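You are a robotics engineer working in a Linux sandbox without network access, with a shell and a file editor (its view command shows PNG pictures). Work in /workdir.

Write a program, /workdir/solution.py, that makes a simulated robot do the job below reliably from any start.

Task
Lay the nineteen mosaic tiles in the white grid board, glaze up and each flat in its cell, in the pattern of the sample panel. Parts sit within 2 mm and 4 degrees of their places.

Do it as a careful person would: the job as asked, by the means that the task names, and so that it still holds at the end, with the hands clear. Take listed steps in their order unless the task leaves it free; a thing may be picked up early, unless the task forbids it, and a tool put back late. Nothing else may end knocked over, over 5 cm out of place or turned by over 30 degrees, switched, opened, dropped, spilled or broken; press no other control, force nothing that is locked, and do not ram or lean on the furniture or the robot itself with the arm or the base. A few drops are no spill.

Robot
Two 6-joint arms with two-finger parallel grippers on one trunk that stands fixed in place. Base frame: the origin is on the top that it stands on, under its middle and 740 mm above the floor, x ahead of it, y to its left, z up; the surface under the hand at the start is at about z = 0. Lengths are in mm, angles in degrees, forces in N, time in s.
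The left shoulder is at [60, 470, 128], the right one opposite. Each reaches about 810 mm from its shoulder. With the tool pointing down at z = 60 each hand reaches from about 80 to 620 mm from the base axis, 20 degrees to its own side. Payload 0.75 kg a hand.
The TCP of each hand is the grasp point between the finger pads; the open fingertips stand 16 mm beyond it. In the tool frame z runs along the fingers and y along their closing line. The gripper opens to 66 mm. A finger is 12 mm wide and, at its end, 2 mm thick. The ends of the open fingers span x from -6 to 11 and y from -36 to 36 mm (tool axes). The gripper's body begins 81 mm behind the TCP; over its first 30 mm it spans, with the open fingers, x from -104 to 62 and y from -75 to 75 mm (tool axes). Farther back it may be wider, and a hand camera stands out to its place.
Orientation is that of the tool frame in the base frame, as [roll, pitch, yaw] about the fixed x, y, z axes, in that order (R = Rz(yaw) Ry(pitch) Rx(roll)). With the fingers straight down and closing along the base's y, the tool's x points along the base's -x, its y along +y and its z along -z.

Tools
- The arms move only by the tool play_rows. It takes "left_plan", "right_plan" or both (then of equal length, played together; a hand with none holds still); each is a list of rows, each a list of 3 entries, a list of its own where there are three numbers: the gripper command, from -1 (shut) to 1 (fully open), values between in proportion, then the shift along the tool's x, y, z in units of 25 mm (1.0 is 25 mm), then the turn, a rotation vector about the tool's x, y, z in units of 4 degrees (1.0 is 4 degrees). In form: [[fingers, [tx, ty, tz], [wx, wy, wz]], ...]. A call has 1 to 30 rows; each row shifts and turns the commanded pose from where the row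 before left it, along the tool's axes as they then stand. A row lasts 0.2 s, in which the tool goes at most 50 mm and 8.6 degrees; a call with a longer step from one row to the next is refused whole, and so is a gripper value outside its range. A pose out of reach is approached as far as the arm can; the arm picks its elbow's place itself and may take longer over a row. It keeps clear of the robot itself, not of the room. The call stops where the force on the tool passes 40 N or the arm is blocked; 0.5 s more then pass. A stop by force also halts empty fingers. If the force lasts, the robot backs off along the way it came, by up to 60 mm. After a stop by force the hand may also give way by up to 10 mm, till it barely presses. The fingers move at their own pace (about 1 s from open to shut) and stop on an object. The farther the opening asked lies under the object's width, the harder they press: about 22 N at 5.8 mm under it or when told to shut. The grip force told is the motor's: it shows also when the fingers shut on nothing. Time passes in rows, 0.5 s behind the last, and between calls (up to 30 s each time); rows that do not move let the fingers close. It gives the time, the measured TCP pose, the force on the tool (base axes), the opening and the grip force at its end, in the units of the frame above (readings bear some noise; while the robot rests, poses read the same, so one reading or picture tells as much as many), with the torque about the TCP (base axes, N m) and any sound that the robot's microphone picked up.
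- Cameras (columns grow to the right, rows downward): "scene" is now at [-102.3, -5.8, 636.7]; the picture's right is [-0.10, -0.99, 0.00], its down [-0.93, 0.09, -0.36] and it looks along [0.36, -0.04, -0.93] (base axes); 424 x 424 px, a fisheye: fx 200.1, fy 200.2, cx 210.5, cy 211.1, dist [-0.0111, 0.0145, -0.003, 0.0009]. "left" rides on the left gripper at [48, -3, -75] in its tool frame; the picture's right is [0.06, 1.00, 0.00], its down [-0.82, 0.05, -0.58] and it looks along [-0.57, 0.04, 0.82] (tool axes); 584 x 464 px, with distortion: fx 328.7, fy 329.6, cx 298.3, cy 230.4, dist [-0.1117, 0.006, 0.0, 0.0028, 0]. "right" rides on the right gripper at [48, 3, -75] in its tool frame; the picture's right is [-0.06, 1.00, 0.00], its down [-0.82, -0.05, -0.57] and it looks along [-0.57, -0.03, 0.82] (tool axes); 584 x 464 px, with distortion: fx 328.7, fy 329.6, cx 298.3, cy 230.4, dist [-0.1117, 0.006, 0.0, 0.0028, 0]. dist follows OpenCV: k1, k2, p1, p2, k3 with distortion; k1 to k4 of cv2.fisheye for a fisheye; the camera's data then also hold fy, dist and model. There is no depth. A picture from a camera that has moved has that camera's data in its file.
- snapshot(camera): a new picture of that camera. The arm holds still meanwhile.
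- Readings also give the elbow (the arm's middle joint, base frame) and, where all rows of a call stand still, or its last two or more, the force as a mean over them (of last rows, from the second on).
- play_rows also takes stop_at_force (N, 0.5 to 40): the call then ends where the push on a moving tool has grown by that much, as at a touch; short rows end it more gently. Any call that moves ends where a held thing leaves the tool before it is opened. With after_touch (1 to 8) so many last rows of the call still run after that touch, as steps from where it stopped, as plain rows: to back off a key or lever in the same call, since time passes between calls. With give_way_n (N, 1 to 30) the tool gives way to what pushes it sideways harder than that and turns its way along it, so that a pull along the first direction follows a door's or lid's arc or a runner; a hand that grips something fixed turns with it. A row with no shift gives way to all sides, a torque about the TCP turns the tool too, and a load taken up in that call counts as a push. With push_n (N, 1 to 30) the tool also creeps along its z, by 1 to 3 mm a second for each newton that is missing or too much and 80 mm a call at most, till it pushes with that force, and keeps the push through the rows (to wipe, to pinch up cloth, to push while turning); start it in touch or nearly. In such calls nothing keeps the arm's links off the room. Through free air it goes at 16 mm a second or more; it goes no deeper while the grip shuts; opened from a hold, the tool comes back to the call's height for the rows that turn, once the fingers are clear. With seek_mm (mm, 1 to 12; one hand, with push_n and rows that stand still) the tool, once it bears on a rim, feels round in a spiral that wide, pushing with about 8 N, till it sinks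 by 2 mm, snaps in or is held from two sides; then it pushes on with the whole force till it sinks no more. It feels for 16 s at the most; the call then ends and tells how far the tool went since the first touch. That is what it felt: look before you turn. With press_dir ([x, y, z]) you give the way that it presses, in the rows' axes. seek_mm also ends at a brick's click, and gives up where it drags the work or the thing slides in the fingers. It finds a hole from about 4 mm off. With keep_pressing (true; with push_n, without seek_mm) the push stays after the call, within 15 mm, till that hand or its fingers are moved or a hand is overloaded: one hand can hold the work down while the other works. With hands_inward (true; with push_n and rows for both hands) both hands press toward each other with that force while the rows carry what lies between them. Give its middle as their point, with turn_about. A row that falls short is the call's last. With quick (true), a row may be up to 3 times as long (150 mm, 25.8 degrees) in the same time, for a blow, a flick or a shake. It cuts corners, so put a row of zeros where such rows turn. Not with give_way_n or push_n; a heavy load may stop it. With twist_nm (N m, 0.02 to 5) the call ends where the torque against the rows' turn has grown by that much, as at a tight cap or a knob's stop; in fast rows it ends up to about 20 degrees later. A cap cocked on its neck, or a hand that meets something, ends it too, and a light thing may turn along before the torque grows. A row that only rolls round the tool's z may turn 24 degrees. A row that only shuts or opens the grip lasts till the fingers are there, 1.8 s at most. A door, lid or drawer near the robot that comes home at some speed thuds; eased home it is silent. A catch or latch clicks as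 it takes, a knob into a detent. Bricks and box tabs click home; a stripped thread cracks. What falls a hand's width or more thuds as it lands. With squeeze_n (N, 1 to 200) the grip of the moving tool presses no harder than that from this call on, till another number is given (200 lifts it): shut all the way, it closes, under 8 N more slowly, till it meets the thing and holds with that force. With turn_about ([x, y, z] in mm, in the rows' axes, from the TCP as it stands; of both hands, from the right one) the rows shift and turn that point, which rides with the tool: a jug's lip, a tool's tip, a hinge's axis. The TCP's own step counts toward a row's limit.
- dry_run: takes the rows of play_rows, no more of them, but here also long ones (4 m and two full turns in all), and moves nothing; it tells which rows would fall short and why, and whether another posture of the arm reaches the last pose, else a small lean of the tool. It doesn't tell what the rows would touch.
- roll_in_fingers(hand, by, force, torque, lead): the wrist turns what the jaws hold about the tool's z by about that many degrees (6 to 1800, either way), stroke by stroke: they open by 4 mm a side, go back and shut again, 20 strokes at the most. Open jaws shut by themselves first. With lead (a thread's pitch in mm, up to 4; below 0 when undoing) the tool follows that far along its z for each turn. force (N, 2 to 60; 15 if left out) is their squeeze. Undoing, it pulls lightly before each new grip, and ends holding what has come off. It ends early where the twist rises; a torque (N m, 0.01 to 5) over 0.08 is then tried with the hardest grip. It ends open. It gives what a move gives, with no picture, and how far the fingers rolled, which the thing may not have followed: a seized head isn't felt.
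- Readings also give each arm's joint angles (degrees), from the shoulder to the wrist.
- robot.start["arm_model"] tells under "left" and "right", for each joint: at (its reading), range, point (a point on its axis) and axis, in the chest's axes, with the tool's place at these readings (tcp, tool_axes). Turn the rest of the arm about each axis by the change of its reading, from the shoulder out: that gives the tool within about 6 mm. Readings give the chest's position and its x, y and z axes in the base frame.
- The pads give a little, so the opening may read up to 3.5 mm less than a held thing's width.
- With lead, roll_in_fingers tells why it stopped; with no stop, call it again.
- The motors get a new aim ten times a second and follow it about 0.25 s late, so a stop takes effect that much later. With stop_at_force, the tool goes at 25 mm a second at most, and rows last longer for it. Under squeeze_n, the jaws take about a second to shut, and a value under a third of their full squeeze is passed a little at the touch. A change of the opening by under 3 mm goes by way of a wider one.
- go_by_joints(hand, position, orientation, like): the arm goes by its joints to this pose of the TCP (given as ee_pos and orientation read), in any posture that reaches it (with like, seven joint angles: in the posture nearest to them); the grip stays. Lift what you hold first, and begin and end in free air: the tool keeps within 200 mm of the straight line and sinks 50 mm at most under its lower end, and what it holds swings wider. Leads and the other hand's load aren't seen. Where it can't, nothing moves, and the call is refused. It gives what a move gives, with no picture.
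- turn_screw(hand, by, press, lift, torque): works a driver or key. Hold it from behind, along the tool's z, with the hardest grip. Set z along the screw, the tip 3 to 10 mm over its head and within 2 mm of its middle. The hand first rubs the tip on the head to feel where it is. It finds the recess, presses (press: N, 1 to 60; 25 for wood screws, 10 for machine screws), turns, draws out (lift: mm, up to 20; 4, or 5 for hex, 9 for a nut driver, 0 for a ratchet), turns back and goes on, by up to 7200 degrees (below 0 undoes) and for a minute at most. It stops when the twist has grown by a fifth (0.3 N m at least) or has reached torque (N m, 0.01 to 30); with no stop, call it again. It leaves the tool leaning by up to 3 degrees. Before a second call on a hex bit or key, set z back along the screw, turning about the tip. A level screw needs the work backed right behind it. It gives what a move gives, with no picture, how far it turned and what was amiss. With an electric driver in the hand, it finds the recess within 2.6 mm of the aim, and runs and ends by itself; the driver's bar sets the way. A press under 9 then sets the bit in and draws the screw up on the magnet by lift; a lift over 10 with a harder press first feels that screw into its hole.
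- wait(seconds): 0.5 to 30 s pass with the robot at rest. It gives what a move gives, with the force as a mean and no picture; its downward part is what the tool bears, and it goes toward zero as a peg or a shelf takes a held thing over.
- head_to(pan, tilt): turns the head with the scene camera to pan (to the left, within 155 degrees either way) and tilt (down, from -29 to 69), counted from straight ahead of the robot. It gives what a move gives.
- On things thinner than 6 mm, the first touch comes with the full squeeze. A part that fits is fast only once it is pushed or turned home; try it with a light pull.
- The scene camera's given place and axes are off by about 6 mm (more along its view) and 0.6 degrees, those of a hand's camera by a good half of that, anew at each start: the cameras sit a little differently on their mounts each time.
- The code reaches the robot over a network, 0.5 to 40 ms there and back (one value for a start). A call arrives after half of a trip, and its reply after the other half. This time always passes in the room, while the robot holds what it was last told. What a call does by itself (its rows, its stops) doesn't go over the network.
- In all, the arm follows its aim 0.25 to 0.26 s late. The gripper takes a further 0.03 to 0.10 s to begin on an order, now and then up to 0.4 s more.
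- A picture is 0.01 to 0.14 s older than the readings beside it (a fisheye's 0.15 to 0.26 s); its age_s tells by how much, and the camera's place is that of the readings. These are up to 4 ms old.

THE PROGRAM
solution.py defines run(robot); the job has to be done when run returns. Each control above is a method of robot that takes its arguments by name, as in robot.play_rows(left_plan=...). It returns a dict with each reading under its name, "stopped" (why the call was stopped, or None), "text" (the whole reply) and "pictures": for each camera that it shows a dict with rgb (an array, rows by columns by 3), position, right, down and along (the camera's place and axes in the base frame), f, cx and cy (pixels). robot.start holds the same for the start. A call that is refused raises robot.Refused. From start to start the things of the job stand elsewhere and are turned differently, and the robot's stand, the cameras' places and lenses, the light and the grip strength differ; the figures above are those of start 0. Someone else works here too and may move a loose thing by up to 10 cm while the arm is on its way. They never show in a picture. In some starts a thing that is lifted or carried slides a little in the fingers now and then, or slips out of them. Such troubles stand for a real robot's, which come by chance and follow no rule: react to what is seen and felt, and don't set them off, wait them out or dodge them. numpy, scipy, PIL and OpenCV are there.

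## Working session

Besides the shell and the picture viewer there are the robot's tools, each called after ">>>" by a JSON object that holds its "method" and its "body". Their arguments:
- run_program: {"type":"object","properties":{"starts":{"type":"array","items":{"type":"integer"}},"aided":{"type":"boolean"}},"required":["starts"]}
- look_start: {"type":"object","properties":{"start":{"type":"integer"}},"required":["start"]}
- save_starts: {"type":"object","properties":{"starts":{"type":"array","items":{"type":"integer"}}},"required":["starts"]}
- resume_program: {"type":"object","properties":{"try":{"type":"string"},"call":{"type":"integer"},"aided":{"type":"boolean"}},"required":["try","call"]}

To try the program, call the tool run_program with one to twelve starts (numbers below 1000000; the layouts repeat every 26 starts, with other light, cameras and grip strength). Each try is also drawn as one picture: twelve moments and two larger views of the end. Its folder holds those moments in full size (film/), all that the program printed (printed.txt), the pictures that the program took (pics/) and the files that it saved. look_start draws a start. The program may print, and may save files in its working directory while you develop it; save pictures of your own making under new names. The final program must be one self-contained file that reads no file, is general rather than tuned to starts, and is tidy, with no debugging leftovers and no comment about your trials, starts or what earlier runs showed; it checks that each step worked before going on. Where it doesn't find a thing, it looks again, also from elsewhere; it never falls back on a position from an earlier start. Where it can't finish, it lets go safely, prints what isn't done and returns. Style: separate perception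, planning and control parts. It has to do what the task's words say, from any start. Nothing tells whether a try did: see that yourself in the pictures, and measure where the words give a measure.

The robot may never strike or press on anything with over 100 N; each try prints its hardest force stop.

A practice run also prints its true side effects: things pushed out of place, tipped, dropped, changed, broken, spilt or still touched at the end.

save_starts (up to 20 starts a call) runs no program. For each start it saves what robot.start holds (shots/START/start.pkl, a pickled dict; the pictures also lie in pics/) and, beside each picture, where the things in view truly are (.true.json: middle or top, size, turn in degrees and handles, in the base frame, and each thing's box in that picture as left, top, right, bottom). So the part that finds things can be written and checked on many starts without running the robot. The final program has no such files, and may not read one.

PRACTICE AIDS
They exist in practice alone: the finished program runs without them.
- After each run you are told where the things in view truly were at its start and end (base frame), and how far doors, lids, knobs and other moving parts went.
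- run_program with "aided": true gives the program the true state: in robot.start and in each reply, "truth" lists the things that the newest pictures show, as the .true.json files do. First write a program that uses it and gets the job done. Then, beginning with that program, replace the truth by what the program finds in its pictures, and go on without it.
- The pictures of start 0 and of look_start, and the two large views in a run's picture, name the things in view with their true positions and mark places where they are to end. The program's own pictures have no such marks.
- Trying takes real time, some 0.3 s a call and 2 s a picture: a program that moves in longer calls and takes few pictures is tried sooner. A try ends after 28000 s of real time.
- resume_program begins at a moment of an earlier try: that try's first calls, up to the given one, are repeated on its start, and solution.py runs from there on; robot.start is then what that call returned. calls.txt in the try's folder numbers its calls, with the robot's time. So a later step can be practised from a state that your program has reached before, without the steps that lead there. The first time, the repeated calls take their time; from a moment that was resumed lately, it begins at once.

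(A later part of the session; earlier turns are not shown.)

```bash
cd /workdir && cat src/c_planning.py
```

```text
# ======================================================================
# Planning
# ======================================================================

GRIP_DEPTH = 7.0                  # of the fingertips under a tile's top
SHALLOW_DEPTH = 4.0               # the same, where they have to stay over the board's ribs
PITCHES = np.array([0, 10, -10, 20, -20, 30, -30]) * DEG
STEEP_PITCHES = np.array([5, -5, 15, -15, 25, -25, 35, -35, 40, -40, 45, -45]) * DEG
NARROW_OPENING = 2 * TILE_RADIUS + 8
CARRY_HEIGHT = 60.0               # of the fingertips over the table
LOOK_BACK = 75.0
OVERTURN = 106 * DEG              # turned by this much and let go, a tile tips onto its other face
RELAY_COST = 7.0
RELAY_SPOTS = [shift(x, y, TILE_THICKNESS) for x in (-121, 121) for y in (-109, 109)]
TABLE_SPOTS = np.array([(x, y, TILE_LEVEL) for x in range(130, 660, 58) for y in range(-580, 621, 60)], float)

CAMERA = np.array([48.0, 0.0, -75.0])
# Balls (x, y, z, radius) in the tool's frame that enclose the hand's body and its open fingers.
BODY = np.array([(52, 0, -81, 17), (0, -58, -90, 26), (0, 58, -90, 26), (-45, 0, -122, 22), (-88, -12, -118, 30),
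                 (-88, 12, -118, 30), (0, 0, -110, 42), (0, 0, -155, 42), (0, 0, -200, 42)])
HAND = np.r_[BODY, [(x, sign * y, z, radius) for sign in (-1, 1)
                    for x, y, z, radius in ((4, 32, 10, 4), (2, 44, -25, 18), (0, 48, -55, 28))]]
FOOT_BERTH = np.array([(-15, 0, -138, 201), (0, -34, -38, 156), (0, 34, -38, 156)])   # what the robot keeps off its feet


def box_distance(points, box):
    beyond = np.maximum(box[0] - points, points - box[1])
    return np.linalg.norm(np.maximum(beyond, 0), axis=1) + np.minimum(beyond.max(1), 0)


def hexagon_distance(points, frame):
    return (apply(inverse(frame), points) @ FLATS.T).max(1) - TILE_RADIUS


def at_height(tool, height):
    return shift(z=height - apply(tool, FINGERTIP)[2]) @ tool


def lifted(tool):
    return at_height(tool, max(CARRY_HEIGHT, apply(tool, FINGERTIP)[2]))


@dataclass(frozen=True)
class Grip:
    """How the fingers take a tile: across which flat sides, how pitched, off-centre, askew and deep."""
    flat: int
    pitch: float
    slide: float = 0.0            # toward the camera
    twist: float = 0.0
    depth: float = GRIP_DEPTH

    @cached_property
    def tool(self):
        """The tool's pose in the tile's frame."""
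        depth = min(self.depth, TILE_THICKNESS - 1 - FINGERTIP_WIDTH / 2 * abs(np.sin(self.pitch)))
        tips = tool_down((self.slide, 0, -depth), self.twist, self.pitch)
        return turn(2, (self.flat * 60 - 90) * DEG) @ tips @ pose(-FINGERTIP)

    @property
    def held(self):
        """The tile's pose in the tool's frame, once the fingers have squared it up."""
        return inverse(replace(self, twist=0.0).tool)

    @property
    def excess(self):
        """By how much the grip is too steep for the camera to guide a tile into a cell."""
        return self.pitch - np.clip(self.pitch, PITCHES.min(), PITCHES.max())

    @property
    def set_down(self):
        """A pose, in the tool's frame, to bring onto a surface; from a steep grip the tile lands edge first."""
        return replace(self, pitch=self.pitch - self.excess).held @ shift(z=-30 * abs(np.sin(self.excess)))

    def clutter(self, tile, margin):
        """How many points of what lies beside a tile are in the way of the fingers."""
        x, y, z = (apply(inverse(self.tool), tile.clutter) - FINGERTIP).T
        reach = FINGERTIP_WIDTH / 2 + margin
        return np.sum((z < 1) & (x < reach - z * FINGER_BACK[0]) & (x > -reach - z * FINGER_PALM[0])
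                      & (abs(y) < NARROW_OPENING / 2 + 1.5 + margin - z * FINGER_BACK[1]))


PLAIN_GRIPS = [Grip(*style) for style in itertools.product(range(6), PITCHES)]
TURNING_GRIPS = [Grip(*style) for style in itertools.product(range(6), np.array([35, 40, 45]) * DEG)]
ODD_GRIPS = [Grip(*style) for style in itertools.product(
    range(6), np.r_[PITCHES, STEEP_PITCHES], (0, -6, 6), (0, -9 * DEG, 9 * DEG))]


@dataclass
class Move:
    cost: float
    side: str
    tile: Tile
    grip: Grip
    cell: int = None              # None where the tile goes to a relay spot
    spot: np.ndarray = None       # where it goes, in the board's frame; None where it is turned over


class Planner:
    """Chooses grips, poses and paths that the arms reach and that keep them clear of the room."""

    def __init__(self, kinematics, panel, table):
        self.kinematics, self.panel, self.table = kinematics, panel, table
        shoulders = np.array([kin.shoulder for kin in kinematics.values()])
        self.fence = np.array([[-300, shoulders[:, 1].min() - 135], [panel[0, 3] + 95, shoulders[:, 1].max() + 135]])
        self.posts = np.array([(0, 0, z, 56) for z in range(0, 420, 35)]
                              + [(x, y, z, 74) for x, y, _ in shoulders for z in range(0, 180, 35)])
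        self.rated = {}

    def shift_room(self, offset):
        self.panel, self.table = shift(*offset) @ self.panel, self.table + offset

    def widen(self, place):
        """Makes room for a hand round a thing, but not beyond the table, where a wall may stand."""
        room = np.clip(place[:2] + [[-112], [112]], self.table[0] + 8, self.table[1] - 8)
        self.fence = np.array([np.minimum(self.fence[0], room[0]), np.maximum(self.fence[1], room[1])])

    def panel_distance(self, points):
        return box_distance(apply(inverse(self.panel), points), PANEL_BOX)

    def clearance(self, kin, q, tool):
        """The least room, beyond what they need, between the hand or elbow and what stands about."""
        balls, radii = apply(tool, HAND[:, :3]), HAND[:, 3]
        elbow, foot = kin.elbow(q)[:2], np.r_[kin.shoulder[:2], 18]
        return min((balls[:, 2] - radii)[:len(BODY)].min() - 28,
                   (np.linalg.norm(apply(tool, FOOT_BERTH[:, :3]) - foot, axis=1) - FOOT_BERTH[:, 3]).min(),
                   (np.minimum(balls[:, :2] - self.fence[0], self.fence[1] - balls[:, :2]).min(1) - radii).min(),
                   np.min([elbow - self.fence[0], self.fence[1] - elbow]) - 40,
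                   (self.panel_distance(balls) - radii).min() - 6,
                   (cdist(balls, self.posts[:, :3]) - radii[:, None] - self.posts[:, 3]).min())

    def strain(self, side, *tools, slack=0.0):
        """How awkward the worst of these poses is; infinite if one is out of reach or collides.
        A slack of 1 uses up part of the margins, for poses that have turned out otherwise than planned."""
        kin, worst = self.kinematics[side], 0.0
        for tool in tools:
            q = kin.joints(tool)
            leeway = kin.leeway(q)
            clearance = self.clearance(kin, q, tool) if leeway > -3.5 * DEG * slack else -np.inf
            if clearance < -5 * slack:
                return np.inf
            worst = max(worst, (max(32 - clearance, 0) / 14) ** 2 + max(1 - leeway / (14 * DEG), 0) ** 2 * 2)
        return worst

    def route(self, side, start, end, step=32):
        """Poses, one a row, that lead from start to end, drawing the hand in, out or up where needed; or None."""
        kin, best = self.kinematics[side], (-np.inf, None)
        height = min(max(apply(t, FINGERTIP)[2] for t in (start, end)), 150)
        inward = -np.sign(kin.shoulder[1]) * 20 * DEG
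        for azimuth, level, radius in [(None, None, None),
                                       *itertools.product((None, inward), (height, 200), (520, 440, 360, 290))]:
            stops = [start, end]
            if radius:
                stops[1:1] = [at_height(kin.from_polar(azimuth or polar[0], radius, 0, polar[3]) @ turn(1, np.pi), level)
                              for polar in map(kin.polar, stops)]
            poses = [tool for a, b in zip(stops, stops[1:]) for tool in kin.sweep(a, b, step)]
            joints = [kin.joints(tool) for tool in [start] + poses]
            room = [self.clearance(kin, q, tool) for q, tool in zip(joints, [start] + poses)]
            leeway = [kin.leeway(q) for q in joints]
            if min(leeway) < min(leeway[0], leeway[-1], 0) - 2 * DEG:
                continue
            spare = min(room) - min(room[0], room[-1], 20)
            if spare > -3:
                return poses
            if spare > best[0] and min(room) > -6:
                best = spare, poses
        return best[1]

    def viewpoint(self, side, target, distance, swing=0.0, unlike=None):
        """A tool pose from which the hand camera looks down at a target, or None. With unlike,
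        the place of another camera, the two see the target from clearly different directions."""
        kin, best = self.kinematics[side], (np.inf, None)
        azimuth = np.arctan2(*(target - kin.shoulder)[1::-1])
        for yaw, pitch in itertools.product((0, 25, -25, 60, -60, 100, -100, 150, -150), (20, 10, 0, -10, -20)):
            tool = tool_down(target, azimuth + swing + yaw * DEG, pitch * DEG)
            tool = tool @ shift(0.44 * distance - CAMERA[0], 0, -0.9 * distance - CAMERA[2])
            cost = abs(yaw) / 50 + (20 - pitch) / 12
            if unlike is not None:
                base = np.linalg.norm(parallax(apply(tool, CAMERA), target) - parallax(unlike, target))
                cost += 25 * max(0.62 - base, 0) if base > 0.4 else np.inf
            if cost < best[0] and apply(tool, FINGERTIP)[2] > CARRY_HEIGHT - 1:
                cost += self.strain(side, tool)
                best = (cost, tool) if cost < best[0] else best
        return best[1]

    def calibration_poses(self, side, board, count=6):
        """Varied poses from which a hand's camera sees the board; the first has the widest view."""
        kin = self.kinematics[side]
        toward = unit((kin.shoulder - board[:3, 3]) * [1, 1, 0])
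        first = self.viewpoint(side, board[:3, 3] + 40 * toward, 300)
        options = []
        for out, across, yaw, pitch, distance in itertools.product(
                (-20, 40, 80), (-60, 60), (-140, -70, 0, 70, 140), (-15, 0, 22), (190, 270)):
            target = board[:3, 3] + out * toward + across * np.cross(UP, toward)
            tool = tool_down(target, np.arctan2(-toward[1], -toward[0]) + yaw * DEG, pitch * DEG)
            tool = tool @ shift(0.5 * distance - CAMERA[0], 0, -0.866 * distance - CAMERA[2])
            if apply(tool, FINGERTIP)[2] > CARRY_HEIGHT + 15 and self.strain(side, tool) < 0.3:
                options.append(tool)
        chosen = [] if first is None else [first]
        weights = np.array([3, 2, 2, 2, 2, 0.6])
        while options and len(chosen) < count:
            gaps = [min((np.linalg.norm((kin.joints(a) - kin.joints(b)) * weights) for b in chosen), default=0)
                    for a in options]
            chosen.append(options.pop(int(np.argmax(gaps))))
        return chosen[:1] + sorted(chosen[1:], key=lambda tool: kin.joints(tool)[5])

    def pick_cost(self, side, tile, grip, others, slack=0.0):
        tool = tile.frame @ grip.tool
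        cost = self.strain(side, tool, tool @ shift(z=-LOOK_BACK), lifted(tool), slack=slack)
        if np.isinf(cost):
            return cost
        tips = apply(tool, [FINGERTIP + [x, y, 0] for x in (-6, 6) for y in (-38, -30, 30, 38)])
        blocked = any(hexagon_distance(tips, other).min() < 2 and other[2, 3] > tips[:, 2].min() - 2
                      for other in tile.neighbours(others))
        failures = sum((abs(failed[:3, 1] @ tool[:3, 1]) > 0.9) + (np.trace(failed[:3, :3].T @ tool[:3, :3]) > 2.98)
                       for failed in tile.setbacks)
        oddness = abs(grip.slide) / 8 + 8 * abs(grip.twist) + 30 * max(-grip.excess, 0)
        crowding = min(grip.clutter(tile, margin=3.5), 6) / 3 + 5 * np.sqrt(grip.clutter(tile, margin=1.0))
        return (cost + 12 * blocked + crowding + 4 * failures + oddness
                + 2 * abs(tool[2, 1]) + (tilt_of(tool) / (25 * DEG)) ** 2)

    def grips(self, tile, others):
        """The best grip on a tile, with its cost, for each side and pitch. Steep, off-centre
        and askew grips are weighed only where no plain one is good."""
        key = (tile.frame.tobytes(), tile.clutter.tobytes(), len(tile.setbacks), len(tile.neighbours(others)),
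               (self.fence // 5).tobytes())
        if key not in self.rated:
            best = self.rated[key] = {}
            sides = [side for side in SIDES if np.linalg.norm(tile.place - self.kinematics[side].shoulder) < 810]
            for choice, slack, enough in ((PLAIN_GRIPS, 0, 6), (ODD_GRIPS, 0, 25), (ODD_GRIPS, 0.9, 0)):
                for side, grip in itertools.product(sides, choice):
                    cost = self.pick_cost(side, tile, grip, others, slack)
                    if cost < best.get((side, grip.pitch), [np.inf])[0]:
                        best[side, grip.pitch] = cost, grip
                if any(cost < enough for cost, _ in best.values()):
                    break
        return self.rated[key]

    def best_drop(self, side, board, spot, held, others, slack=0.0):
        """Cost and turn of the best way to lay a held tile on a spot of the board: with
        few tiles beside the fingers, and with the camera over the board."""
        options = []
        for k in range(6):
            tool = board @ spot @ turn(2, k * 60 * DEG) @ inverse(held)
            cost = self.strain(side, tool, lifted(tool), slack=slack)
            if cost < np.inf:
                beside = apply(tool, [FINGERTIP + [0, y, 0] for y in (-42, 42)])
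                neighbours = sum(np.linalg.norm(beside[:, :2] - other[:2, 3], axis=1).min() < 32 for other in others)
                outside = np.linalg.norm(apply(tool, FINGERTIP + [50, 0, 0])[:2] - board[:2, 3]) > 130
                cost += 0.6 * neighbours + 0.7 * outside + abs(self.kinematics[side].joints(tool)[5]) / 8
            options.append((cost, k * 60 * DEG))
        return min(options)

    def ways(self, tiles, board, spot, others, cell=None):
        """The moves that bring one of the tiles straight to a spot, which may be a cell's seat."""
        drops = {}
        for tile in tiles:
            for (side, pitch), (cost, grip) in self.grips(tile, others).items():
                if cell is not None and grip.excess:
                    continue
                if (side, pitch) not in drops:
                    drops[side, pitch] = (self.best_drop(side, board, spot, Grip(0, pitch).set_down, others)[0]
                                          + (cell is not None) * (pitch / ((14 if pitch < 0 else 18) * DEG)) ** 2)
                cost += drops[side, pitch] + 2 * len(tile.setbacks) - tile.place[1] / 400
                if cost < np.inf:
                    yield Move(cost, side, tile, grip, cell, spot)

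    def free_spots(self, board, others):
        return [spot for spot in RELAY_SPOTS
                if all(np.linalg.norm((board @ spot)[:2, 3] - other[:2, 3]) > 62 for other in others)]

    def set_down(self, side, board, spots, grip, others):
        """The best of these relay spots for a held tile, and the tool's pose there; or None."""
        drops = [(*self.best_drop(side, board, spot, grip.set_down, others, 1), spot) for spot in spots]
        cost, twist, spot = min(drops, key=lambda drop: drop[0], default=(np.inf, 0, None))
        return (spot, board @ spot @ turn(2, twist) @ inverse(grip.set_down)) if cost < np.inf else None

    def turnings(self, tiles, others):
        """The moves that take one of the tiles with a grip steep enough to turn it over."""
        moves = (Move(self.pick_cost(side, tile, grip, others) - grip.pitch / (5 * DEG) + 7, side, tile, grip)
                 for tile, side, grip in itertools.product(tiles, SIDES, TURNING_GRIPS))
        return [move for move in moves if move.cost < np.inf]

    def tipping_pose(self, side, board, grip, others):
        """A tool pose that holds a tile past the upright, just over a free part of the table; or None."""
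        shoulder, best = self.kinematics[side].shoulder, (np.inf, None)
        for spot in TABLE_SPOTS[self.panel_distance(TABLE_SPOTS) > 90]:
            room = min([(abs(apply(inverse(board), spot)[:2]) - BOARD_HALF).max(), 100]
                       + [np.linalg.norm(other[:2, 3] - spot[:2]) - TILE_RADIUS for other in others])
            if room > 50 and 240 < np.linalg.norm((spot - shoulder)[:2]) < 460 and abs(spot[1]) < abs(shoulder[1]):
                for yaw in np.arange(0, 360, 20) * DEG:
                    tool = at_height(tool_down(spot, yaw, grip.pitch - OVERTURN), CARRY_HEIGHT)
                    cost = self.strain(side, tool, shift(z=30) @ tool) - room / 20
                    best = (cost, tool) if cost < best[0] else best
        return best[1]

    def touch_pose(self, side, place, yaw):
        """A tool pose that has the fingertips at a place, as upright and as near a yaw as may be; or None."""
        tools = [tool_down(place, yaw + k * 30 * DEG, pitch) @ pose(-FINGERTIP)
                 for k in (0, 1, -1, 2, -2, 3, -3, 4, -4) for pitch in PITCHES[:5]]
        costs = [self.strain(side, tool, shift(z=40) @ tool) + tilt_of(tool) for tool in tools]
        return tools[np.argmin(costs)] if min(costs) < np.inf else None

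    def with_relays(self, direct, candidates, board, others):
        """The moves that direct(candidates) gives, and where none is good, those that bring one of
        the candidates to a corner of the board from which it is picked up anew."""
        moves = list(direct(candidates))
        if candidates and min((move.cost for move in moves), default=np.inf) > RELAY_COST:
            for spot in self.free_spots(board, others):
                onward = min((move.cost for move in direct([Tile(board @ spot, candidates[0].colour, 0)])), default=np.inf)
                if onward < np.inf:
                    moves += [replace(move, cost=move.cost + onward + RELAY_COST)
                              for move in self.ways(candidates, board, spot, others)]
        return moves

    def next_move(self, board, wanted, tiles, laid):
        """The next move: tiles that lie astray on the cells go first, then the board is filled from
        left to right, then tiles that lie face down are turned. wanted maps empty cells to colours."""
        others = [tile.frame for tile in tiles] + [board @ seat(cell) for cell in laid]
        order = sorted(wanted, key=lambda cell: -(board @ seat(cell))[1, 3])
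        strays = [tile for tile in tiles if any(tile.covers(board, cell) for cell in range(len(CELLS)))]

        def choices():
            for group in [[tile] for tile in sorted(strays, key=lambda tile: -tile.place[2])] + [tiles]:
                for cell in order:
                    covering = [tile for tile in tiles if tile.covers(board, cell)]
                    fitting = [tile for tile in group if tile.colour == wanted[cell] and covering in ([], [tile])]
                    yield self.with_relays(lambda some: self.ways(some, board, seat(cell), others, cell), fitting, board, others)
                if group is not tiles:
                    yield [move for spot in self.free_spots(board, others) for move in self.ways(group, board, spot, others)]
            face_down = [tile for tile in tiles if tile.colour == CLAY]
            yield self.with_relays(lambda some: self.turnings(some, others), face_down, board, others)

        return next((min(moves, key=lambda move: move.cost) for moves in choices() if moves), None)
```

```bash
cd /workdir && cat src/a_geometry.py; cat dev/logger.py
```

```text
"""Lays nineteen hexagonal mosaic tiles in the grid board, in the pattern of the sample panel.

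The head camera reads the sample and finds the board, on which both arms are then calibrated.
The hand cameras find the tiles, guide each one over its cell and check that it lies flat.
The file's parts are geometry, perception, planning, control and the job that ties them together.
"""

import itertools
from collections import Counter
from dataclasses import dataclass, field, replace
from functools import cached_property

import cv2
import numpy as np
from scipy.optimize import least_squares
from scipy.spatial.distance import cdist
from scipy.spatial.transform import Rotation

# ======================================================================
# Geometry. Lengths are in mm, angles in radians, poses are 4 x 4 matrices.
# ======================================================================

DEG = np.pi / 180
SIDES = ("left", "right")


def pose(position=(0, 0, 0), rotation=None):
    result = np.eye(4)
    result[:3, 3] = position
    if rotation is not None:
        result[:3, :3] = rotation
    return result


def turn(axis, angle):
    """The pose that turns about the x, y or z axis (0, 1 or 2)."""
    i, j = (axis + 1) % 3, (axis + 2) % 3
    result = np.eye(4)
    result[i, i] = result[j, j] = np.cos(angle)
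    result[j, i] = np.sin(angle)
    result[i, j] = -result[j, i]
    return result


def shift(x=0.0, y=0.0, z=0.0):
    return pose((x, y, z))


def inverse(frame):
    return pose(-frame[:3, :3].T @ frame[:3, 3], frame[:3, :3].T)


def apply(frame, points):
    return np.asarray(points, float) @ frame[:3, :3].T + frame[:3, 3]


def motion(vector):
    """The pose of a shift (first three numbers) and a rotation vector (last three)."""
    return pose(vector[:3], cv2.Rodrigues(np.array(vector[3:], float))[0])


def rotation_vector(rotation):
    return Rotation.from_matrix(rotation[:3, :3]).as_rotvec()


def difference(target, origin):
    """Shift and rotation vector, in the outer axes, that lead from origin to target."""
    return np.r_[target[:3, 3] - origin[:3, 3], rotation_vector(target[:3, :3] @ origin[:3, :3].T)]


def wrap(angle, period=2 * np.pi):
    return (angle + period / 2) % period - period / 2


def unit(vectors):
    return vectors / (np.linalg.norm(vectors, axis=-1, keepdims=True) + 1e-12)


def yaw_of(frame):
    return np.arctan2(-frame[0, 1], frame[1, 1])


def tilt_of(frame):
    return np.arccos(min(1.0, abs(frame[2, 2])))


def tool_down(position, yaw, pitch=0.0):
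    """A tool that points down, its camera facing along yaw; pitch lifts the camera."""
    return pose(position) @ turn(2, yaw) @ turn(1, np.pi + pitch)


class Kinematics:
    """Closed-form model of one arm: waist, shoulder, elbow and a three-joint wrist."""

    UPPER, ELBOW_OFFSET, FOREARM, HAND = 300.0, 60.0, 300.0, 199.7
    LOW = np.array([-170, -98, 28, -80, 14, -166]) * DEG
    HIGH = np.array([170, 66, 170, 80, 120, 166]) * DEG

    def __init__(self, shoulder):
        self.shoulder = np.array(shoulder, float)

    def forward(self, q):
        return (pose(self.shoulder) @ turn(2, q[0]) @ turn(1, q[1])
                @ shift(self.ELBOW_OFFSET, 0, self.UPPER) @ turn(1, q[2] - np.pi / 2)
                @ shift(self.FOREARM) @ turn(0, q[3]) @ turn(1, q[4]) @ turn(0, q[5])
                @ shift(self.HAND) @ turn(1, np.pi / 2))

    def joints(self, tool):
        """Joint angles for a tool pose; the arm is stretched if the pose is too far."""
        wrist = tool[:3, 3] - self.HAND * tool[:3, 2] - self.shoulder
        radius, span = np.hypot(wrist[0], wrist[1]), np.linalg.norm(wrist)
        upper = np.hypot(self.UPPER, self.ELBOW_OFFSET)
        bend = (upper ** 2 + span ** 2 - self.FOREARM ** 2) / (2 * upper * span)
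        lean = np.arctan2(radius, wrist[2]) - np.arccos(np.clip(bend, -1, 1))
        waist = np.arctan2(wrist[1], wrist[0])
        shoulder = lean - np.arctan2(self.ELBOW_OFFSET, self.UPPER)
        forearm = np.arctan2(radius - upper * np.sin(lean), wrist[2] - upper * np.cos(lean))
        w = (turn(2, waist) @ turn(1, forearm - np.pi / 2)).T[:3, :3] @ (tool @ turn(1, -np.pi / 2))[:3, :3]
        return np.array([waist, shoulder, forearm - shoulder, np.arctan2(w[1, 0], -w[2, 0]),
                         np.arccos(np.clip(w[0, 0], -1, 1)), np.arctan2(w[0, 1], w[0, 2])])

    def leeway(self, q):
        """How far the joint that is nearest to its limit can still turn."""
        return min((q - self.LOW).min(), (self.HIGH - q).min())

    def jacobian(self, q, point):
        """Motion of a point of the tool, and the tool's turn, for each joint."""
        at = self.forward(q) @ point
        return np.column_stack([difference(self.forward(q + 1e-5 * e) @ point, at) / 1e-5 for e in np.eye(6)])

    def levers(self, q):
        """Level distances (m) from the shoulder, elbow and wrist to the tool."""
        hand = self.HAND * (np.cos(q[4]) * np.sin(q[1] + q[2]) + np.sin(q[4]) * np.cos(q[3]) * np.cos(q[1] + q[2]))
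        forearm = self.FOREARM * np.sin(q[1] + q[2])
        upper = self.UPPER * np.sin(q[1]) + self.ELBOW_OFFSET * np.cos(q[1])
        return np.array([upper, forearm, hand]) / 1000

    def error(self, q, terms):
        """True minus read joint angles, from six offsets and the give of three joints under gravity."""
        upper, forearm, hand = self.levers(q)
        give = terms[6:] * [upper + 0.6 * forearm + 0.3 * hand, forearm + 0.5 * hand, hand]
        return terms[:6] + [0, give[0], give[1], 0, give[2], 0]

    def polar(self, tool):
        """Azimuth, radius and height about the shoulder, and the tool's yaw from that azimuth."""
        x, y, _ = tool[:3, 3] - self.shoulder
        azimuth, roll = np.arctan2(y, x), self.joints(tool)[5]
        return np.array([azimuth, np.hypot(x, y), tool[2, 3], wrap(yaw_of(tool) - azimuth + roll) - roll])

    def from_polar(self, azimuth, radius, z, yaw):
        return shift(*self.shoulder[:2]) @ turn(2, azimuth) @ shift(radius, 0, z) @ turn(2, yaw)

    def sweep(self, start, end, step, angle_step=6 * DEG):
        """Poses from start to end on a spiral about the shoulder, without winding the wrist up."""
        a, b = self.polar(start), self.polar(end)
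        lean_a, lean_b = (turn(2, -yaw_of(t))[:3, :3] @ t[:3, :3] for t in (start, end))
        lean = rotation_vector(lean_b @ lean_a.T)
        d = b - a
        length = np.linalg.norm([d[0] * max(a[1], b[1]), d[1], d[2]])
        angle = np.hypot(max(abs(d[0] + d[3]), abs(d[3])), np.linalg.norm(lean))
        count = int(1.2 * max(length / step, angle / angle_step)) + 1
        shares = np.arange(1, count + 1) / count
        return [self.from_polar(*(a + t * d)) @ motion(np.r_[0, 0, 0, t * lean]) @ pose(rotation=lean_a)
                for t in shares - 0.1 * np.sin(2 * np.pi * shares)]

    def elbow(self, q):
        return apply(pose(self.shoulder) @ turn(2, q[0]) @ turn(1, q[1]), (0, 0, self.UPPER))


import pickle, time, traceback
_out=open('out.txt','w'); _t0=time.time()
np.set_printoptions(suppress=True,linewidth=220,precision=1)
LOG=dict(moves=[],looks=[],truth=[],texts=[]); _calls=[0]; _truth=[None]
def say(*a):
    _out.write(f'[{_calls[0]}] '+' '.join(str(x) for x in a)+'\n'); _out.flush()
def trace(tag,*a):
    if tag=='move':
        s,start,wanted,kind=a
        LOG['moves'].append(dict(call=_calls[0],side=s.side,tag=kind,start=start,wanted=wanted,q=s.q,aim=s.kin.joints(s.aim),heading=s.heading.copy(),trim=s.trim.copy()))
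    elif tag=='look':
        s,v=a; j=_job[0]
        LOG['looks'].append(dict(call=_calls[0],side=s.side,camera=v.camera.copy(),tool=s.tool,reading=s.reading,width=s.width,opening=s.opening,cast=s.cast,balanced=True,truth=_truth[0],board=j.board,laid=dict(j.laid),notes=[],lens=dict(f=v.focal[0],fy=v.focal[1],cx=v.centre[0],cy=v.centre[1],dist=v.distortion),png=cv2.imencode('.png',np.clip(v.rgb+.5,0,255).astype(np.uint8))[1].tobytes()))
    elif tag=='drift':
        s,r=a; d=np.array(r[s.side+'_ee_pos'])-s.reading[:3,3]; w=r[s.side+'_gripper_width']-s.width
        if np.abs(d).max()>0.25 or abs(w)>1: say('  drift',d,round(w,1))
    elif tag=='reply':
        t=a[0]['text']
        if a[0]['stopped'] or 'short' in t or 'sound' in t or 'heard' in t: say('TEXT',' | '.join(l for l in t.split('\n') if not l.startswith(('left_','right_','chest','head','t:')))[:400])
    elif tag=='tile':
        t=a[0]; best=''
        if _truth[0]:
            T=[x for x in _truth[0] if x['name']=='mosaic tile']
            if T:
                x=min(T,key=lambda x:np.linalg.norm(t.place-x['centre'])); best=f"err {(t.frame@shift(z=-5.25))[:3,3]-x['centre']} true tilt {x['tilt']}"
        say('  tile',t.colour,t.place,round(tilt_of(t.frame)/DEG),'d',round(t.distance),best)
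    elif tag=='held':
        s,h=a; p=apply(inverse(h),FINGERTIP)
        LOG['looks'][-1]['held']=h
        say('  held tips',p,'pitch',round(np.arctan2(h[0,2],-h[2,2])/DEG,1),'roll',round(h[1,2]/DEG,1),'yaw',round(wrap(np.arctan2(h[1,1],h[1,0]),60*DEG)/DEG,1),'w',s.width)
    elif tag=='seating':
        cell,colour,off,j=a; tr=''
        LOG['looks'][-1]['seating']=(cell,colour,off,j.board.copy())
        if _truth[0]:
            T=[x for x in _truth[0] if x['name']=='mosaic tile']; p=(j.board@seat(cell))[:3,3]
            if T:
                x=min(T,key=lambda x:np.linalg.norm(p-x['centre'])); tr=f"true {x['centre']} tilt {x['tilt']}"
        say('SEATING',cell,colour,None if off is None else f'{off[:3,3]} {rotation_vector(off)/DEG}',tr)
    elif tag=='end':
        say('END',len(a[0].laid),round(time.time()-_t0),'s real',round(time.process_time()),'s cpu')
    else:
        if LOG['looks']: LOG['looks'][-1]['notes'].append((tag,[x if isinstance(x,(int,float,str,np.ndarray,np.generic)) else str(x) for x in a]))
        say(('' if tag.isupper() else '  ')+tag,*a)
class _Robot:
    def __init__(s,r): s._r=r
    def __getattr__(s,k):
        f=getattr(s._r,k)
        if k in('start','Refused'): return f
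        def g(**kw):
            r=f(**kw); _calls[0]+=1
            if k=='snapshot': _truth[0]=r.get('truth')
            return r
        return g
_job=[None]; _init=Job.__init__
def _ji(self,r): _job[0]=self; _init(self,r)
Job.__init__=_ji
_run=run
def run(robot):
    try: _run(_Robot(robot))
    except Exception: say('CRASH',traceback.format_exc()); raise
    finally: pickle.dump(LOG,open('log.pkl','wb'))
_take=Arm.take
def _tk(s,r):
    _take(s,r); j=np.array(r[s.side+'_joint angles'])[[0,1,3,4,5,6]]
    if _calls[0]<3 or abs(j-s.q/DEG).max()>5: say('JOINTS',s.side,r[s.side+'_joint angles'],s.q/DEG,s.reading[:3,3])
Arm.take=_tk
```

```bash
cd /workdir && cat runs/034_start135/out.txt | cut -c1-260 | head -90; echo; tail -60 runs/034_start131/out.txt | cut -c1-220 | uniq -c | head -70
```

```text
[0] JOINTS left [-0.1, -3.9, 0.0, 99.1, 0.1, 85.4, -0.2] [ 0.1 -4.  99.2 -0.1 85.4  0.3] [395.8 470.5 204.3]
[0] JOINTS right [35.9, -13.1, 0.0, 86.8, 0.2, 106.9, 35.8] [ 35.9 -13.2  86.9   0.1 106.9  35.9] [ 283.1 -307.7  318.5]
[1] JOINTS left [-5.7, -30.1, 0.0, 110.6, -0.1, 100.0, -5.5] [  5.7 -30.2 110.7   0.1 100.    5.5] [254.1 489.5 266.9]
[2] JOINTS right [-5.7, -30.0, 0.0, 110.5, 0.0, 100.5, -5.7] [ -5.7 -30.1 110.6   0.  100.5  -5.7] [ 252.8 -489.2  267.4]
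[4]   sample gbgbwwbgwowgbwwbgbg [319.  40.  16.] 88.0 [602.  55. 146.]
[6]   board fit 0.93 302 rival -0.2 offset 25.1
[6]   calibrated right 0.2 [ 1.8  0.7  0.1 -6.8 -1.1  0.2  0.3  0.1  0. ] [323.4  29.4  16. ] 88.2 [ 0.2  3.3 -3.7]
[9]   board fit 0.91 201 rival -0.12 offset 1.4
[9]   calibrated right 1.3 [ 2.   0.8 -0.  -6.6 -1.1  0.8  0.3 -0.1 -0.1] [321.6  31.1  16. ] 87.8 [ 0.2  3.2 -3.7]
[11]   board fit 0.93 187 rival -0.08 offset 3.4
[11]   calibrated right 1.8 [ 2.3  1.  -0.6 -6.6 -0.7  1.4  0.7 -0.2  0.2] [321.2  33.8  16. ] 87.5 [ 0.2  3.2 -3.8]
[13]   board fit 0.96 269 rival -0.2 offset 2.3
[13]   calibrated right 1.8 [ 2.3  1.4 -0.9 -6.7 -0.6  1.4  0.3 -0.3  0.1] [321.4  34.3  16. ] 87.5 [ 0.2  3.2 -3.7]
[16]   board fit 0.93 232 rival -0.07 offset 3.5
[16]   calibrated right 3.6 [ 2.3  1.1 -0.5 -6.6 -0.7  1.5  0.2 -0.3  0. ] [320.3  33.   16. ] 87.4 [ 0.2  3.1 -3.5]
[18]   board fit 0.94 161 rival -0.08 offset 3.1
[18]   calibrated right 4.3 [ 2.4  0.9 -0.3 -6.7 -0.9  1.7  0.4 -0.   0.1] [319.7  32.9  16. ] 87.3 [ 0.2  3.2 -3.5]
[22] JOINTS left [59.4, 19.4, 0.0, 65.2, -0.1, 105.4, 0.1] [-59.4  19.2  65.4   0.1 105.3  -0.2] [273.8 108.7 222.8]
[23]   board fit 0.95 305 rival -0.19 offset 24.7
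[24] JOINTS left [58.9, 40.4, 0.0, 38.4, 0.1, 101.0, 139.5] [ -58.9   40.4   38.4   -0.1  101.1 -139.6] [336.2  12.1 176.1]
[25]   board fit 0.92 254 rival -0.06 offset 19.0
[26] JOINTS left [62.0, 15.1, 0.0, 94.3, 16.2, 53.8, 134.8] [ -62.    15.    94.4  -16.2   53.8 -134.9] [244.7  26.3 117.4]
[27]   board fit 0.92 221 rival -0.11 offset 14.5
[28] JOINTS left [47.7, -14.2, 0.0, 122.4, 1.7, 58.3, -6.9] [-47.7 -14.3 122.5  -1.7  58.2   7. ] [269.  232.9 145.8]
[29] JOINTS left [45.5, -16.1, 0.0, 124.1, 4.2, 57.4, -15.4] [-45.5 -16.2 124.3  -4.2  57.3  15.4] [268.3 240.4 146.9]
[30]   board fit 0.94 273 rival -0.19 offset 13.8
[31] JOINTS left [27.6, 15.6, 0.0, 86.1, 14.8, 81.7, -104.0] [-27.6  15.5  86.1 -14.8  81.8 104. ] [409.9 229.8 147.6]
[32]   board fit 0.98 290 rival -0.2 offset 14.8
[33] JOINTS left [72.9, 17.5, 0.0, 90.7, -20.2, 59.9, -118.2] [-72.9  17.4  90.8  20.1  59.9 118.2] [256.8  32.1 117.2]
[34]   board fit 0.93 183 rival -0.07 offset 0.8
[34] SETBACK the left hand's camera doesn't show the board where it should be
[35] JOINTS left [7.7, -20.4, 0.0, 107.5, -1.7, 96.2, -26.3] [ -7.6 -20.5 107.6   1.6  96.2  26.3] [297.9 443.8 245.9]
[36] JOINTS left [-5.8, -30.8, 0.0, 110.5, -0.2, 100.5, -5.8] [  5.8 -30.9 110.7   0.2 100.4   5.8] [250.9 490.3 269.9]
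[37] JOINTS left [-5.8, -31.0, 0.0, 110.6, -0.2, 100.5, -5.7] [  5.9 -31.1 110.8   0.2 100.5   5.7] [250.1 490.3 269.9]
[39]   sample gbgbwwbgwowgbwwbgbg [319.  43.  16.] 88.0 [605.  58. 146.]
[41]   board fit 0.94 303 rival -0.22 offset 11.3
[41]   calibrated right 0.2 [ 1.8  0.6  0.1 -6.9 -0.9  0.1  0.3  0.   0. ] [323.   29.1  16. ] 88.3 [ 0.2  3.3 -3.6]
[44]   board fit 0.92 203 rival -0.11 offset 1.7
[44]   calibrated right 1.4 [ 2.1  0.7 -0.  -6.6 -1.   1.   0.4 -0.  -0.1] [320.8  31.5  16. ] 87.8 [ 0.2  3.2 -3.8]
[46]   board fit 0.93 187 rival -0.09 offset 2.7
[46]   calibrated right 1.9 [ 2.3  1.  -0.6 -6.6 -0.7  1.4  0.6 -0.1  0.2] [320.6  33.7  16. ] 87.6 [ 0.2  3.2 -3.8]
[49]   board fit 0.93 281 rival -0.19 offset 4.4
[49]   calibrated right 2.2 [ 2.5  0.9 -0.2 -6.7 -0.8  1.8  0.1  0.2  0.3] [318.9  32.5  16. ] 87.3 [ 0.2  3.2 -3.6]
[51]   board fit 0.93 241 rival -0.09 offset 2.8
[51]   calibrated right 2.4 [ 2.4  0.9  0.1 -6.6 -0.9  1.7 -0.3  0.2  0.2] [318.7  31.8  16. ] 87.4 [ 0.2  3.2 -3.7]
[53]   board fit 0.91 170 rival -0.05 offset 1.7
[53]   calibrated right 2.4 [ 2.4  0.8  0.1 -6.7 -1.   1.7 -0.3  0.3  0.2] [318.7  31.8  16. ] 87.4 [ 0.1  3.2 -3.5]
[57] JOINTS left [59.5, 19.6, 0.0, 64.7, 0.0, 105.8, 0.1] [-59.6  19.5  64.8  -0.  105.7  -0.2] [272.9 107.4 223.9]
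[58]   board fit 0.95 305 rival -0.19 offset 25.8
[59] JOINTS left [59.1, 40.7, 0.0, 38.1, 0.1, 101.1, 139.4] [ -59.1   40.7   38.2   -0.1  101.2 -139.4] [334.7  10.6 174.5]
[60]   board fit 0.92 255 rival -0.06 offset 20.7
[61] JOINTS left [62.2, 15.5, 0.0, 93.9, 15.9, 53.9, 135.0] [ -62.2   15.4   93.9  -15.8   54.1 -135.1] [244.8  24.8 116.6]
[62]   board fit 0.91 221 rival -0.11 offset 15.7
[63] JOINTS left [48.0, -13.9, 0.0, 122.0, 1.7, 58.6, -6.8] [-48.  -14.  122.2  -1.7  58.5   6.8] [268.1 231.2 145.8]
[64] JOINTS left [46.1, -16.0, 0.0, 124.0, 3.8, 57.3, -15.0] [-46.1 -16.  124.1  -3.8  57.3  14.8] [267.5 238.3 147.3]
[65]   board fit 0.95 272 rival -0.19 offset 15.0
[66] JOINTS left [27.8, 15.4, 0.0, 86.6, 14.6, 81.1, -104.3] [-27.7  15.3  86.6 -14.6  81.1 104.3] [409.6 229.9 146. ]
[67]   board fit 0.97 290 rival -0.2 offset 15.0
[68] JOINTS left [73.2, 17.8, 0.0, 90.4, -20.4, 60.0, -117.9] [-73.1  17.7  90.5  20.3  60.  117.9] [255.9  30.3 116.4]
[69]   board fit 0.93 182 rival -0.05 offset 1.4
[69] SETBACK the left hand's camera doesn't show the board where it should be
[70] JOINTS left [7.2, -20.3, 0.0, 107.7, -1.6, 96.0, -27.0] [ -7.2 -20.3 107.9   1.6  95.8  26.9] [298.8 445.4 243.9]
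[71] JOINTS left [-6.2, -30.9, 0.0, 110.4, 0.1, 100.6, -6.0] [  6.2 -31.1 110.6  -0.1 100.6   6. ] [250.1 490.3 270.7]
[72] JOINTS left [-6.2, -31.0, 0.0, 110.7, 0.1, 100.6, -6.0] [  6.1 -31.  110.7  -0.1 100.6   5.9] [250.  490.2 269.8]
[74]   sample gbgbwwbgwowgbwwbgbg [319.  40.  16.] 88.0 [605.  58. 146.]
[76]   board fit 0.94 307 rival -0.22 offset 9.8
[76]   calibrated right 0.2 [ 1.7  0.6  0.1 -6.9 -0.9  0.   0.3  0.1  0. ] [323.5  28.7  16. ] 88.3 [ 0.2  3.3 -3.7]
[79]   board fit 0.92 206 rival -0.11 offset 1.7
[79]   calibrated right 1.5 [ 2.   0.7  0.  -6.6 -1.1  0.9  0.3  0.  -0.1] [321.6  30.9  16. ] 87.8 [ 0.2  3.2 -3.8]
[81]   board fit 0.93 187 rival -0.09 offset 3.4
[81]   calibrated right 2.2 [ 2.3  1.  -0.6 -6.7 -0.8  1.4  0.7 -0.1  0.2] [321.4  33.9  16. ] 87.5 [ 0.2  3.2 -3.8]
[83]   board fit 0.96 271 rival -0.21 offset 2.2
[83]   calibrated right 2.0 [ 2.3  1.4 -0.9 -6.7 -0.6  1.5  0.2 -0.2  0.1] [321.5  34.5  16. ] 87.5 [ 0.2  3.2 -3.7]
[86]   board fit 0.92 234 rival -0.07 offset 3.4
[86]   calibrated right 3.4 [ 2.3  1.1 -0.5 -6.6 -0.7  1.6  0.2 -0.2  0.1] [320.3  33.1  16. ] 87.4 [ 0.2  3.1 -3.5]
[88]   board fit 0.93 163 rival -0.07 offset 2.9
[88]   calibrated right 4.0 [ 2.4  0.9 -0.3 -6.7 -0.8  1.7  0.4  0.   0.2] [319.8  33.   16. ] 87.3 [ 0.1  3.2 -3.5]
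[92] JOINTS left [59.6, 19.3, 0.0, 65.3, 0.1, 105.4, 0.2] [-59.6  19.2  65.4  -0.  105.3  -0.2] [272.4 107.8 222.8]
[93]   board fit 0.95 305 rival -0.19 offset 24.5
[94] JOINTS left [58.8, 41.1, 0.0, 37.2, -0.1, 101.8, 139.3] [ -58.8   41.    37.4    0.1  101.7 -139.3] [337.6  12.  176.1]
[95]   board fit 0.93 253 rival -0.06 offset 18.9
[96] JOINTS left [62.0, 15.4, 0.0, 93.8, 16.1, 54.1, 135.0] [ -62.    15.3   93.9  -16.1   54.1 -135. ] [245.6  25.1 117.7]
[97]   board fit 0.91 221 rival -0.13 offset 14.3
[98] JOINTS left [48.0, -14.0, 0.0, 122.1, 1.5, 58.3, -6.5] [-48.1 -14.1 122.2  -1.5  58.2   6.4] [268.8 231.1 146.2]
[99] JOINTS left [46.0, -16.3, 0.0, 124.2, 4.0, 57.4, -15.0] [-46.  -16.4 124.3  -4.1  57.4  15. ] [266.5 239.2 147.9]
[100]   board fit 0.95 272 rival -0.19 offset 13.5
[101] JOINTS left [27.5, 15.3, 0.0, 86.5, 14.8, 81.4, -104.3] [-27.4  15.2  86.6 -14.9  81.4 104.3] [409.7 231.2 147.4]
[102]   board fit 0.98 290 rival -0.2 offset 14.8
[103] JOINTS left [72.8, 17.4, 0.0, 91.1, -20.2, 59.6, -118.2] [-72.8  17.3  91.2  20.1  59.5 118.3] [257.5  33.  116.2]
[104]   board fit 0.94 182 rival -0.06 offset 1.0

      1 [556]   aim 6.1 6.1 0 0 5
      1 [558]   near [2.  3.2 0.6] 16.0 [ 562.9 -112.9   18.5]
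      1 [559]   down [0.7 2.4 6.1]
      1 [561]   settled 2 0.69 [ 0.4  0.4 -0.   1.5 -0.1  0.5]
      1 [562]   opening 0 51.7
      1 [564]   held fit 0.37 0.94 35
      1 [564]   held tips [-5.7 -3.4 -7.2] pitch 33.5 roll 2.4 yaw 8.3 w 51.7
      1 [564] SETBACK lay: no clear way for the right arm
      1 [565]   held fit 0.95 0.95 35
      1 [565]   held tips [-5.7 -3.4 -7.2] pitch 33.4 roll 2.4 yaw 8.4 w 51.7
      1 [565] SETBACK lay: no clear way for the right arm
      1 [566]   held fit 0.97 0.97 35
      1 [566]   held tips [-5.7 -3.4 -7.2] pitch 33.3 roll 2.4 yaw 8.5 w 51.7
      1 [566] SETBACK lay: no clear way for the right arm
     45 [566] SETBACK no clear way for the right arm
      1 [566] END 17 568 s real 104 s cpu
```

```bash
cd /workdir && ls runs/033_start130 && head -60 runs/033_start130/calls.txt | cut -c1-260; cat runs/033_start130/printed.txt | cut -c1-400; head -12 runs/034_start130/out.txt | cut -c1-250
```

```text
calls.txt
film
film.png
pics
printed.txt
solution.py
1 2.9 s go_by_joints
2 4.1 s go_by_joints
3 5.2 s head_to
4 5.2 s snapshot
5 12.5 s play_rows
6 12.5 s snapshot
7 20.4 s play_rows
8 22.1 s play_rows
9 22.1 s snapshot
10 27.3 s play_rows
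11 27.4 s snapshot
12 33.0 s play_rows
13 33.0 s snapshot
14 38.3 s play_rows
15 38.3 s snapshot
16 43.8 s play_rows
17 43.8 s snapshot
18 51.9 s play_rows
19 52.7 s go_by_joints
20 57.5 s play_rows
21 58.7 s play_rows
22 60.4 s go_by_joints
23 66.3 s play_rows
24 67.4 s play_rows
25 68.5 s go_by_joints
26 72.2 s play_rows
27 73.3 s play_rows
28 74.4 s go_by_joints
29 78.1 s play_rows
30 79.2 s play_rows
31 80.3 s go_by_joints
32 81.1 s play_rows
33 82.2 s play_rows
34 83.2 s go_by_joints
35 84.0 s play_rows
36 85.1 s play_rows
37 86.0 s go_by_joints
38 89.7 s play_rows
39 90.8 s play_rows
40 91.9 s go_by_joints
Gave up: the left arm was stopped: stopped in row 13 (left hand): the arm was blocked; the commanded pose is now the measured one.
While clearing the hands: the left arm was stopped: out of reach.
While clearing the hands: the left arm was stopped: out of reach.
While clearing the hands: the left arm was stopped: stopped in row 13 (left hand): the arm was blocked; the commanded pose is now the measured one.
Not done: 19 tiles aren't laid, 0 aren't checked.
[0] JOINTS left [56.6, 51.1, 0.0, 10.9, 0.0, 118.8, 56.5] [-56.6  49.1  14.8   0.1 116.9 -56.6] [353.   25.2 211.4]
[0] JOINTS right [9.6, -10.2, 0.0, 85.5, -0.1, 105.1, 9.5] [  9.6 -10.3  85.6  -0.1 105.1   9.5] [ 350.3 -421.2  310. ]
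[1] JOINTS left [-5.9, -30.0, 0.0, 110.6, 0.0, 100.6, -5.9] [  5.9 -30.1 110.7   0.  100.6   5.9] [252.4 489.9 267. ]
[2] JOINTS right [-5.7, -30.1, 0.0, 110.6, -0.1, 100.5, -5.8] [ -5.7 -30.2 110.7  -0.1 100.4  -5.7] [ 252.8 -489.5  267.3]
[4]   sample gbgbwwbgwowgbwwbgbg [385. 106.  16.] 90.0 [623. 106. 146.]
[6]   board fit 0.94 292 rival -0.18 offset 18.8
[6]   calibrated right 0.2 [-1.   0.1 -0.1  1.7  0.5 -1.1  0.1 -0.1  0. ] [365.6  94.9  16. ] 89.3 [-5.5 -1.6  5.7]
[9]   board fit 0.95 194 rival -0.16 offset 2.5
[9]   calibrated right 2.8 [-1.2  0.4 -0.5  1.3  0.8 -1.5  0.1 -0.2  0.1] [368.1  95.1  16. ] 89.6 [-5.4 -1.6  5.7]
[11]   board fit 0.9 282 rival -0.14 offset 1.2
[11]   calibrated right 3.4 [-0.9  0.1 -0.3  1.3  1.  -0.9  0.1 -0.   0. ] [365.6  94.1  16. ] 89.4 [-5.5 -1.7  5.6]
[13]   board fit 0.95 284 rival -0.2 offset 1.9
```

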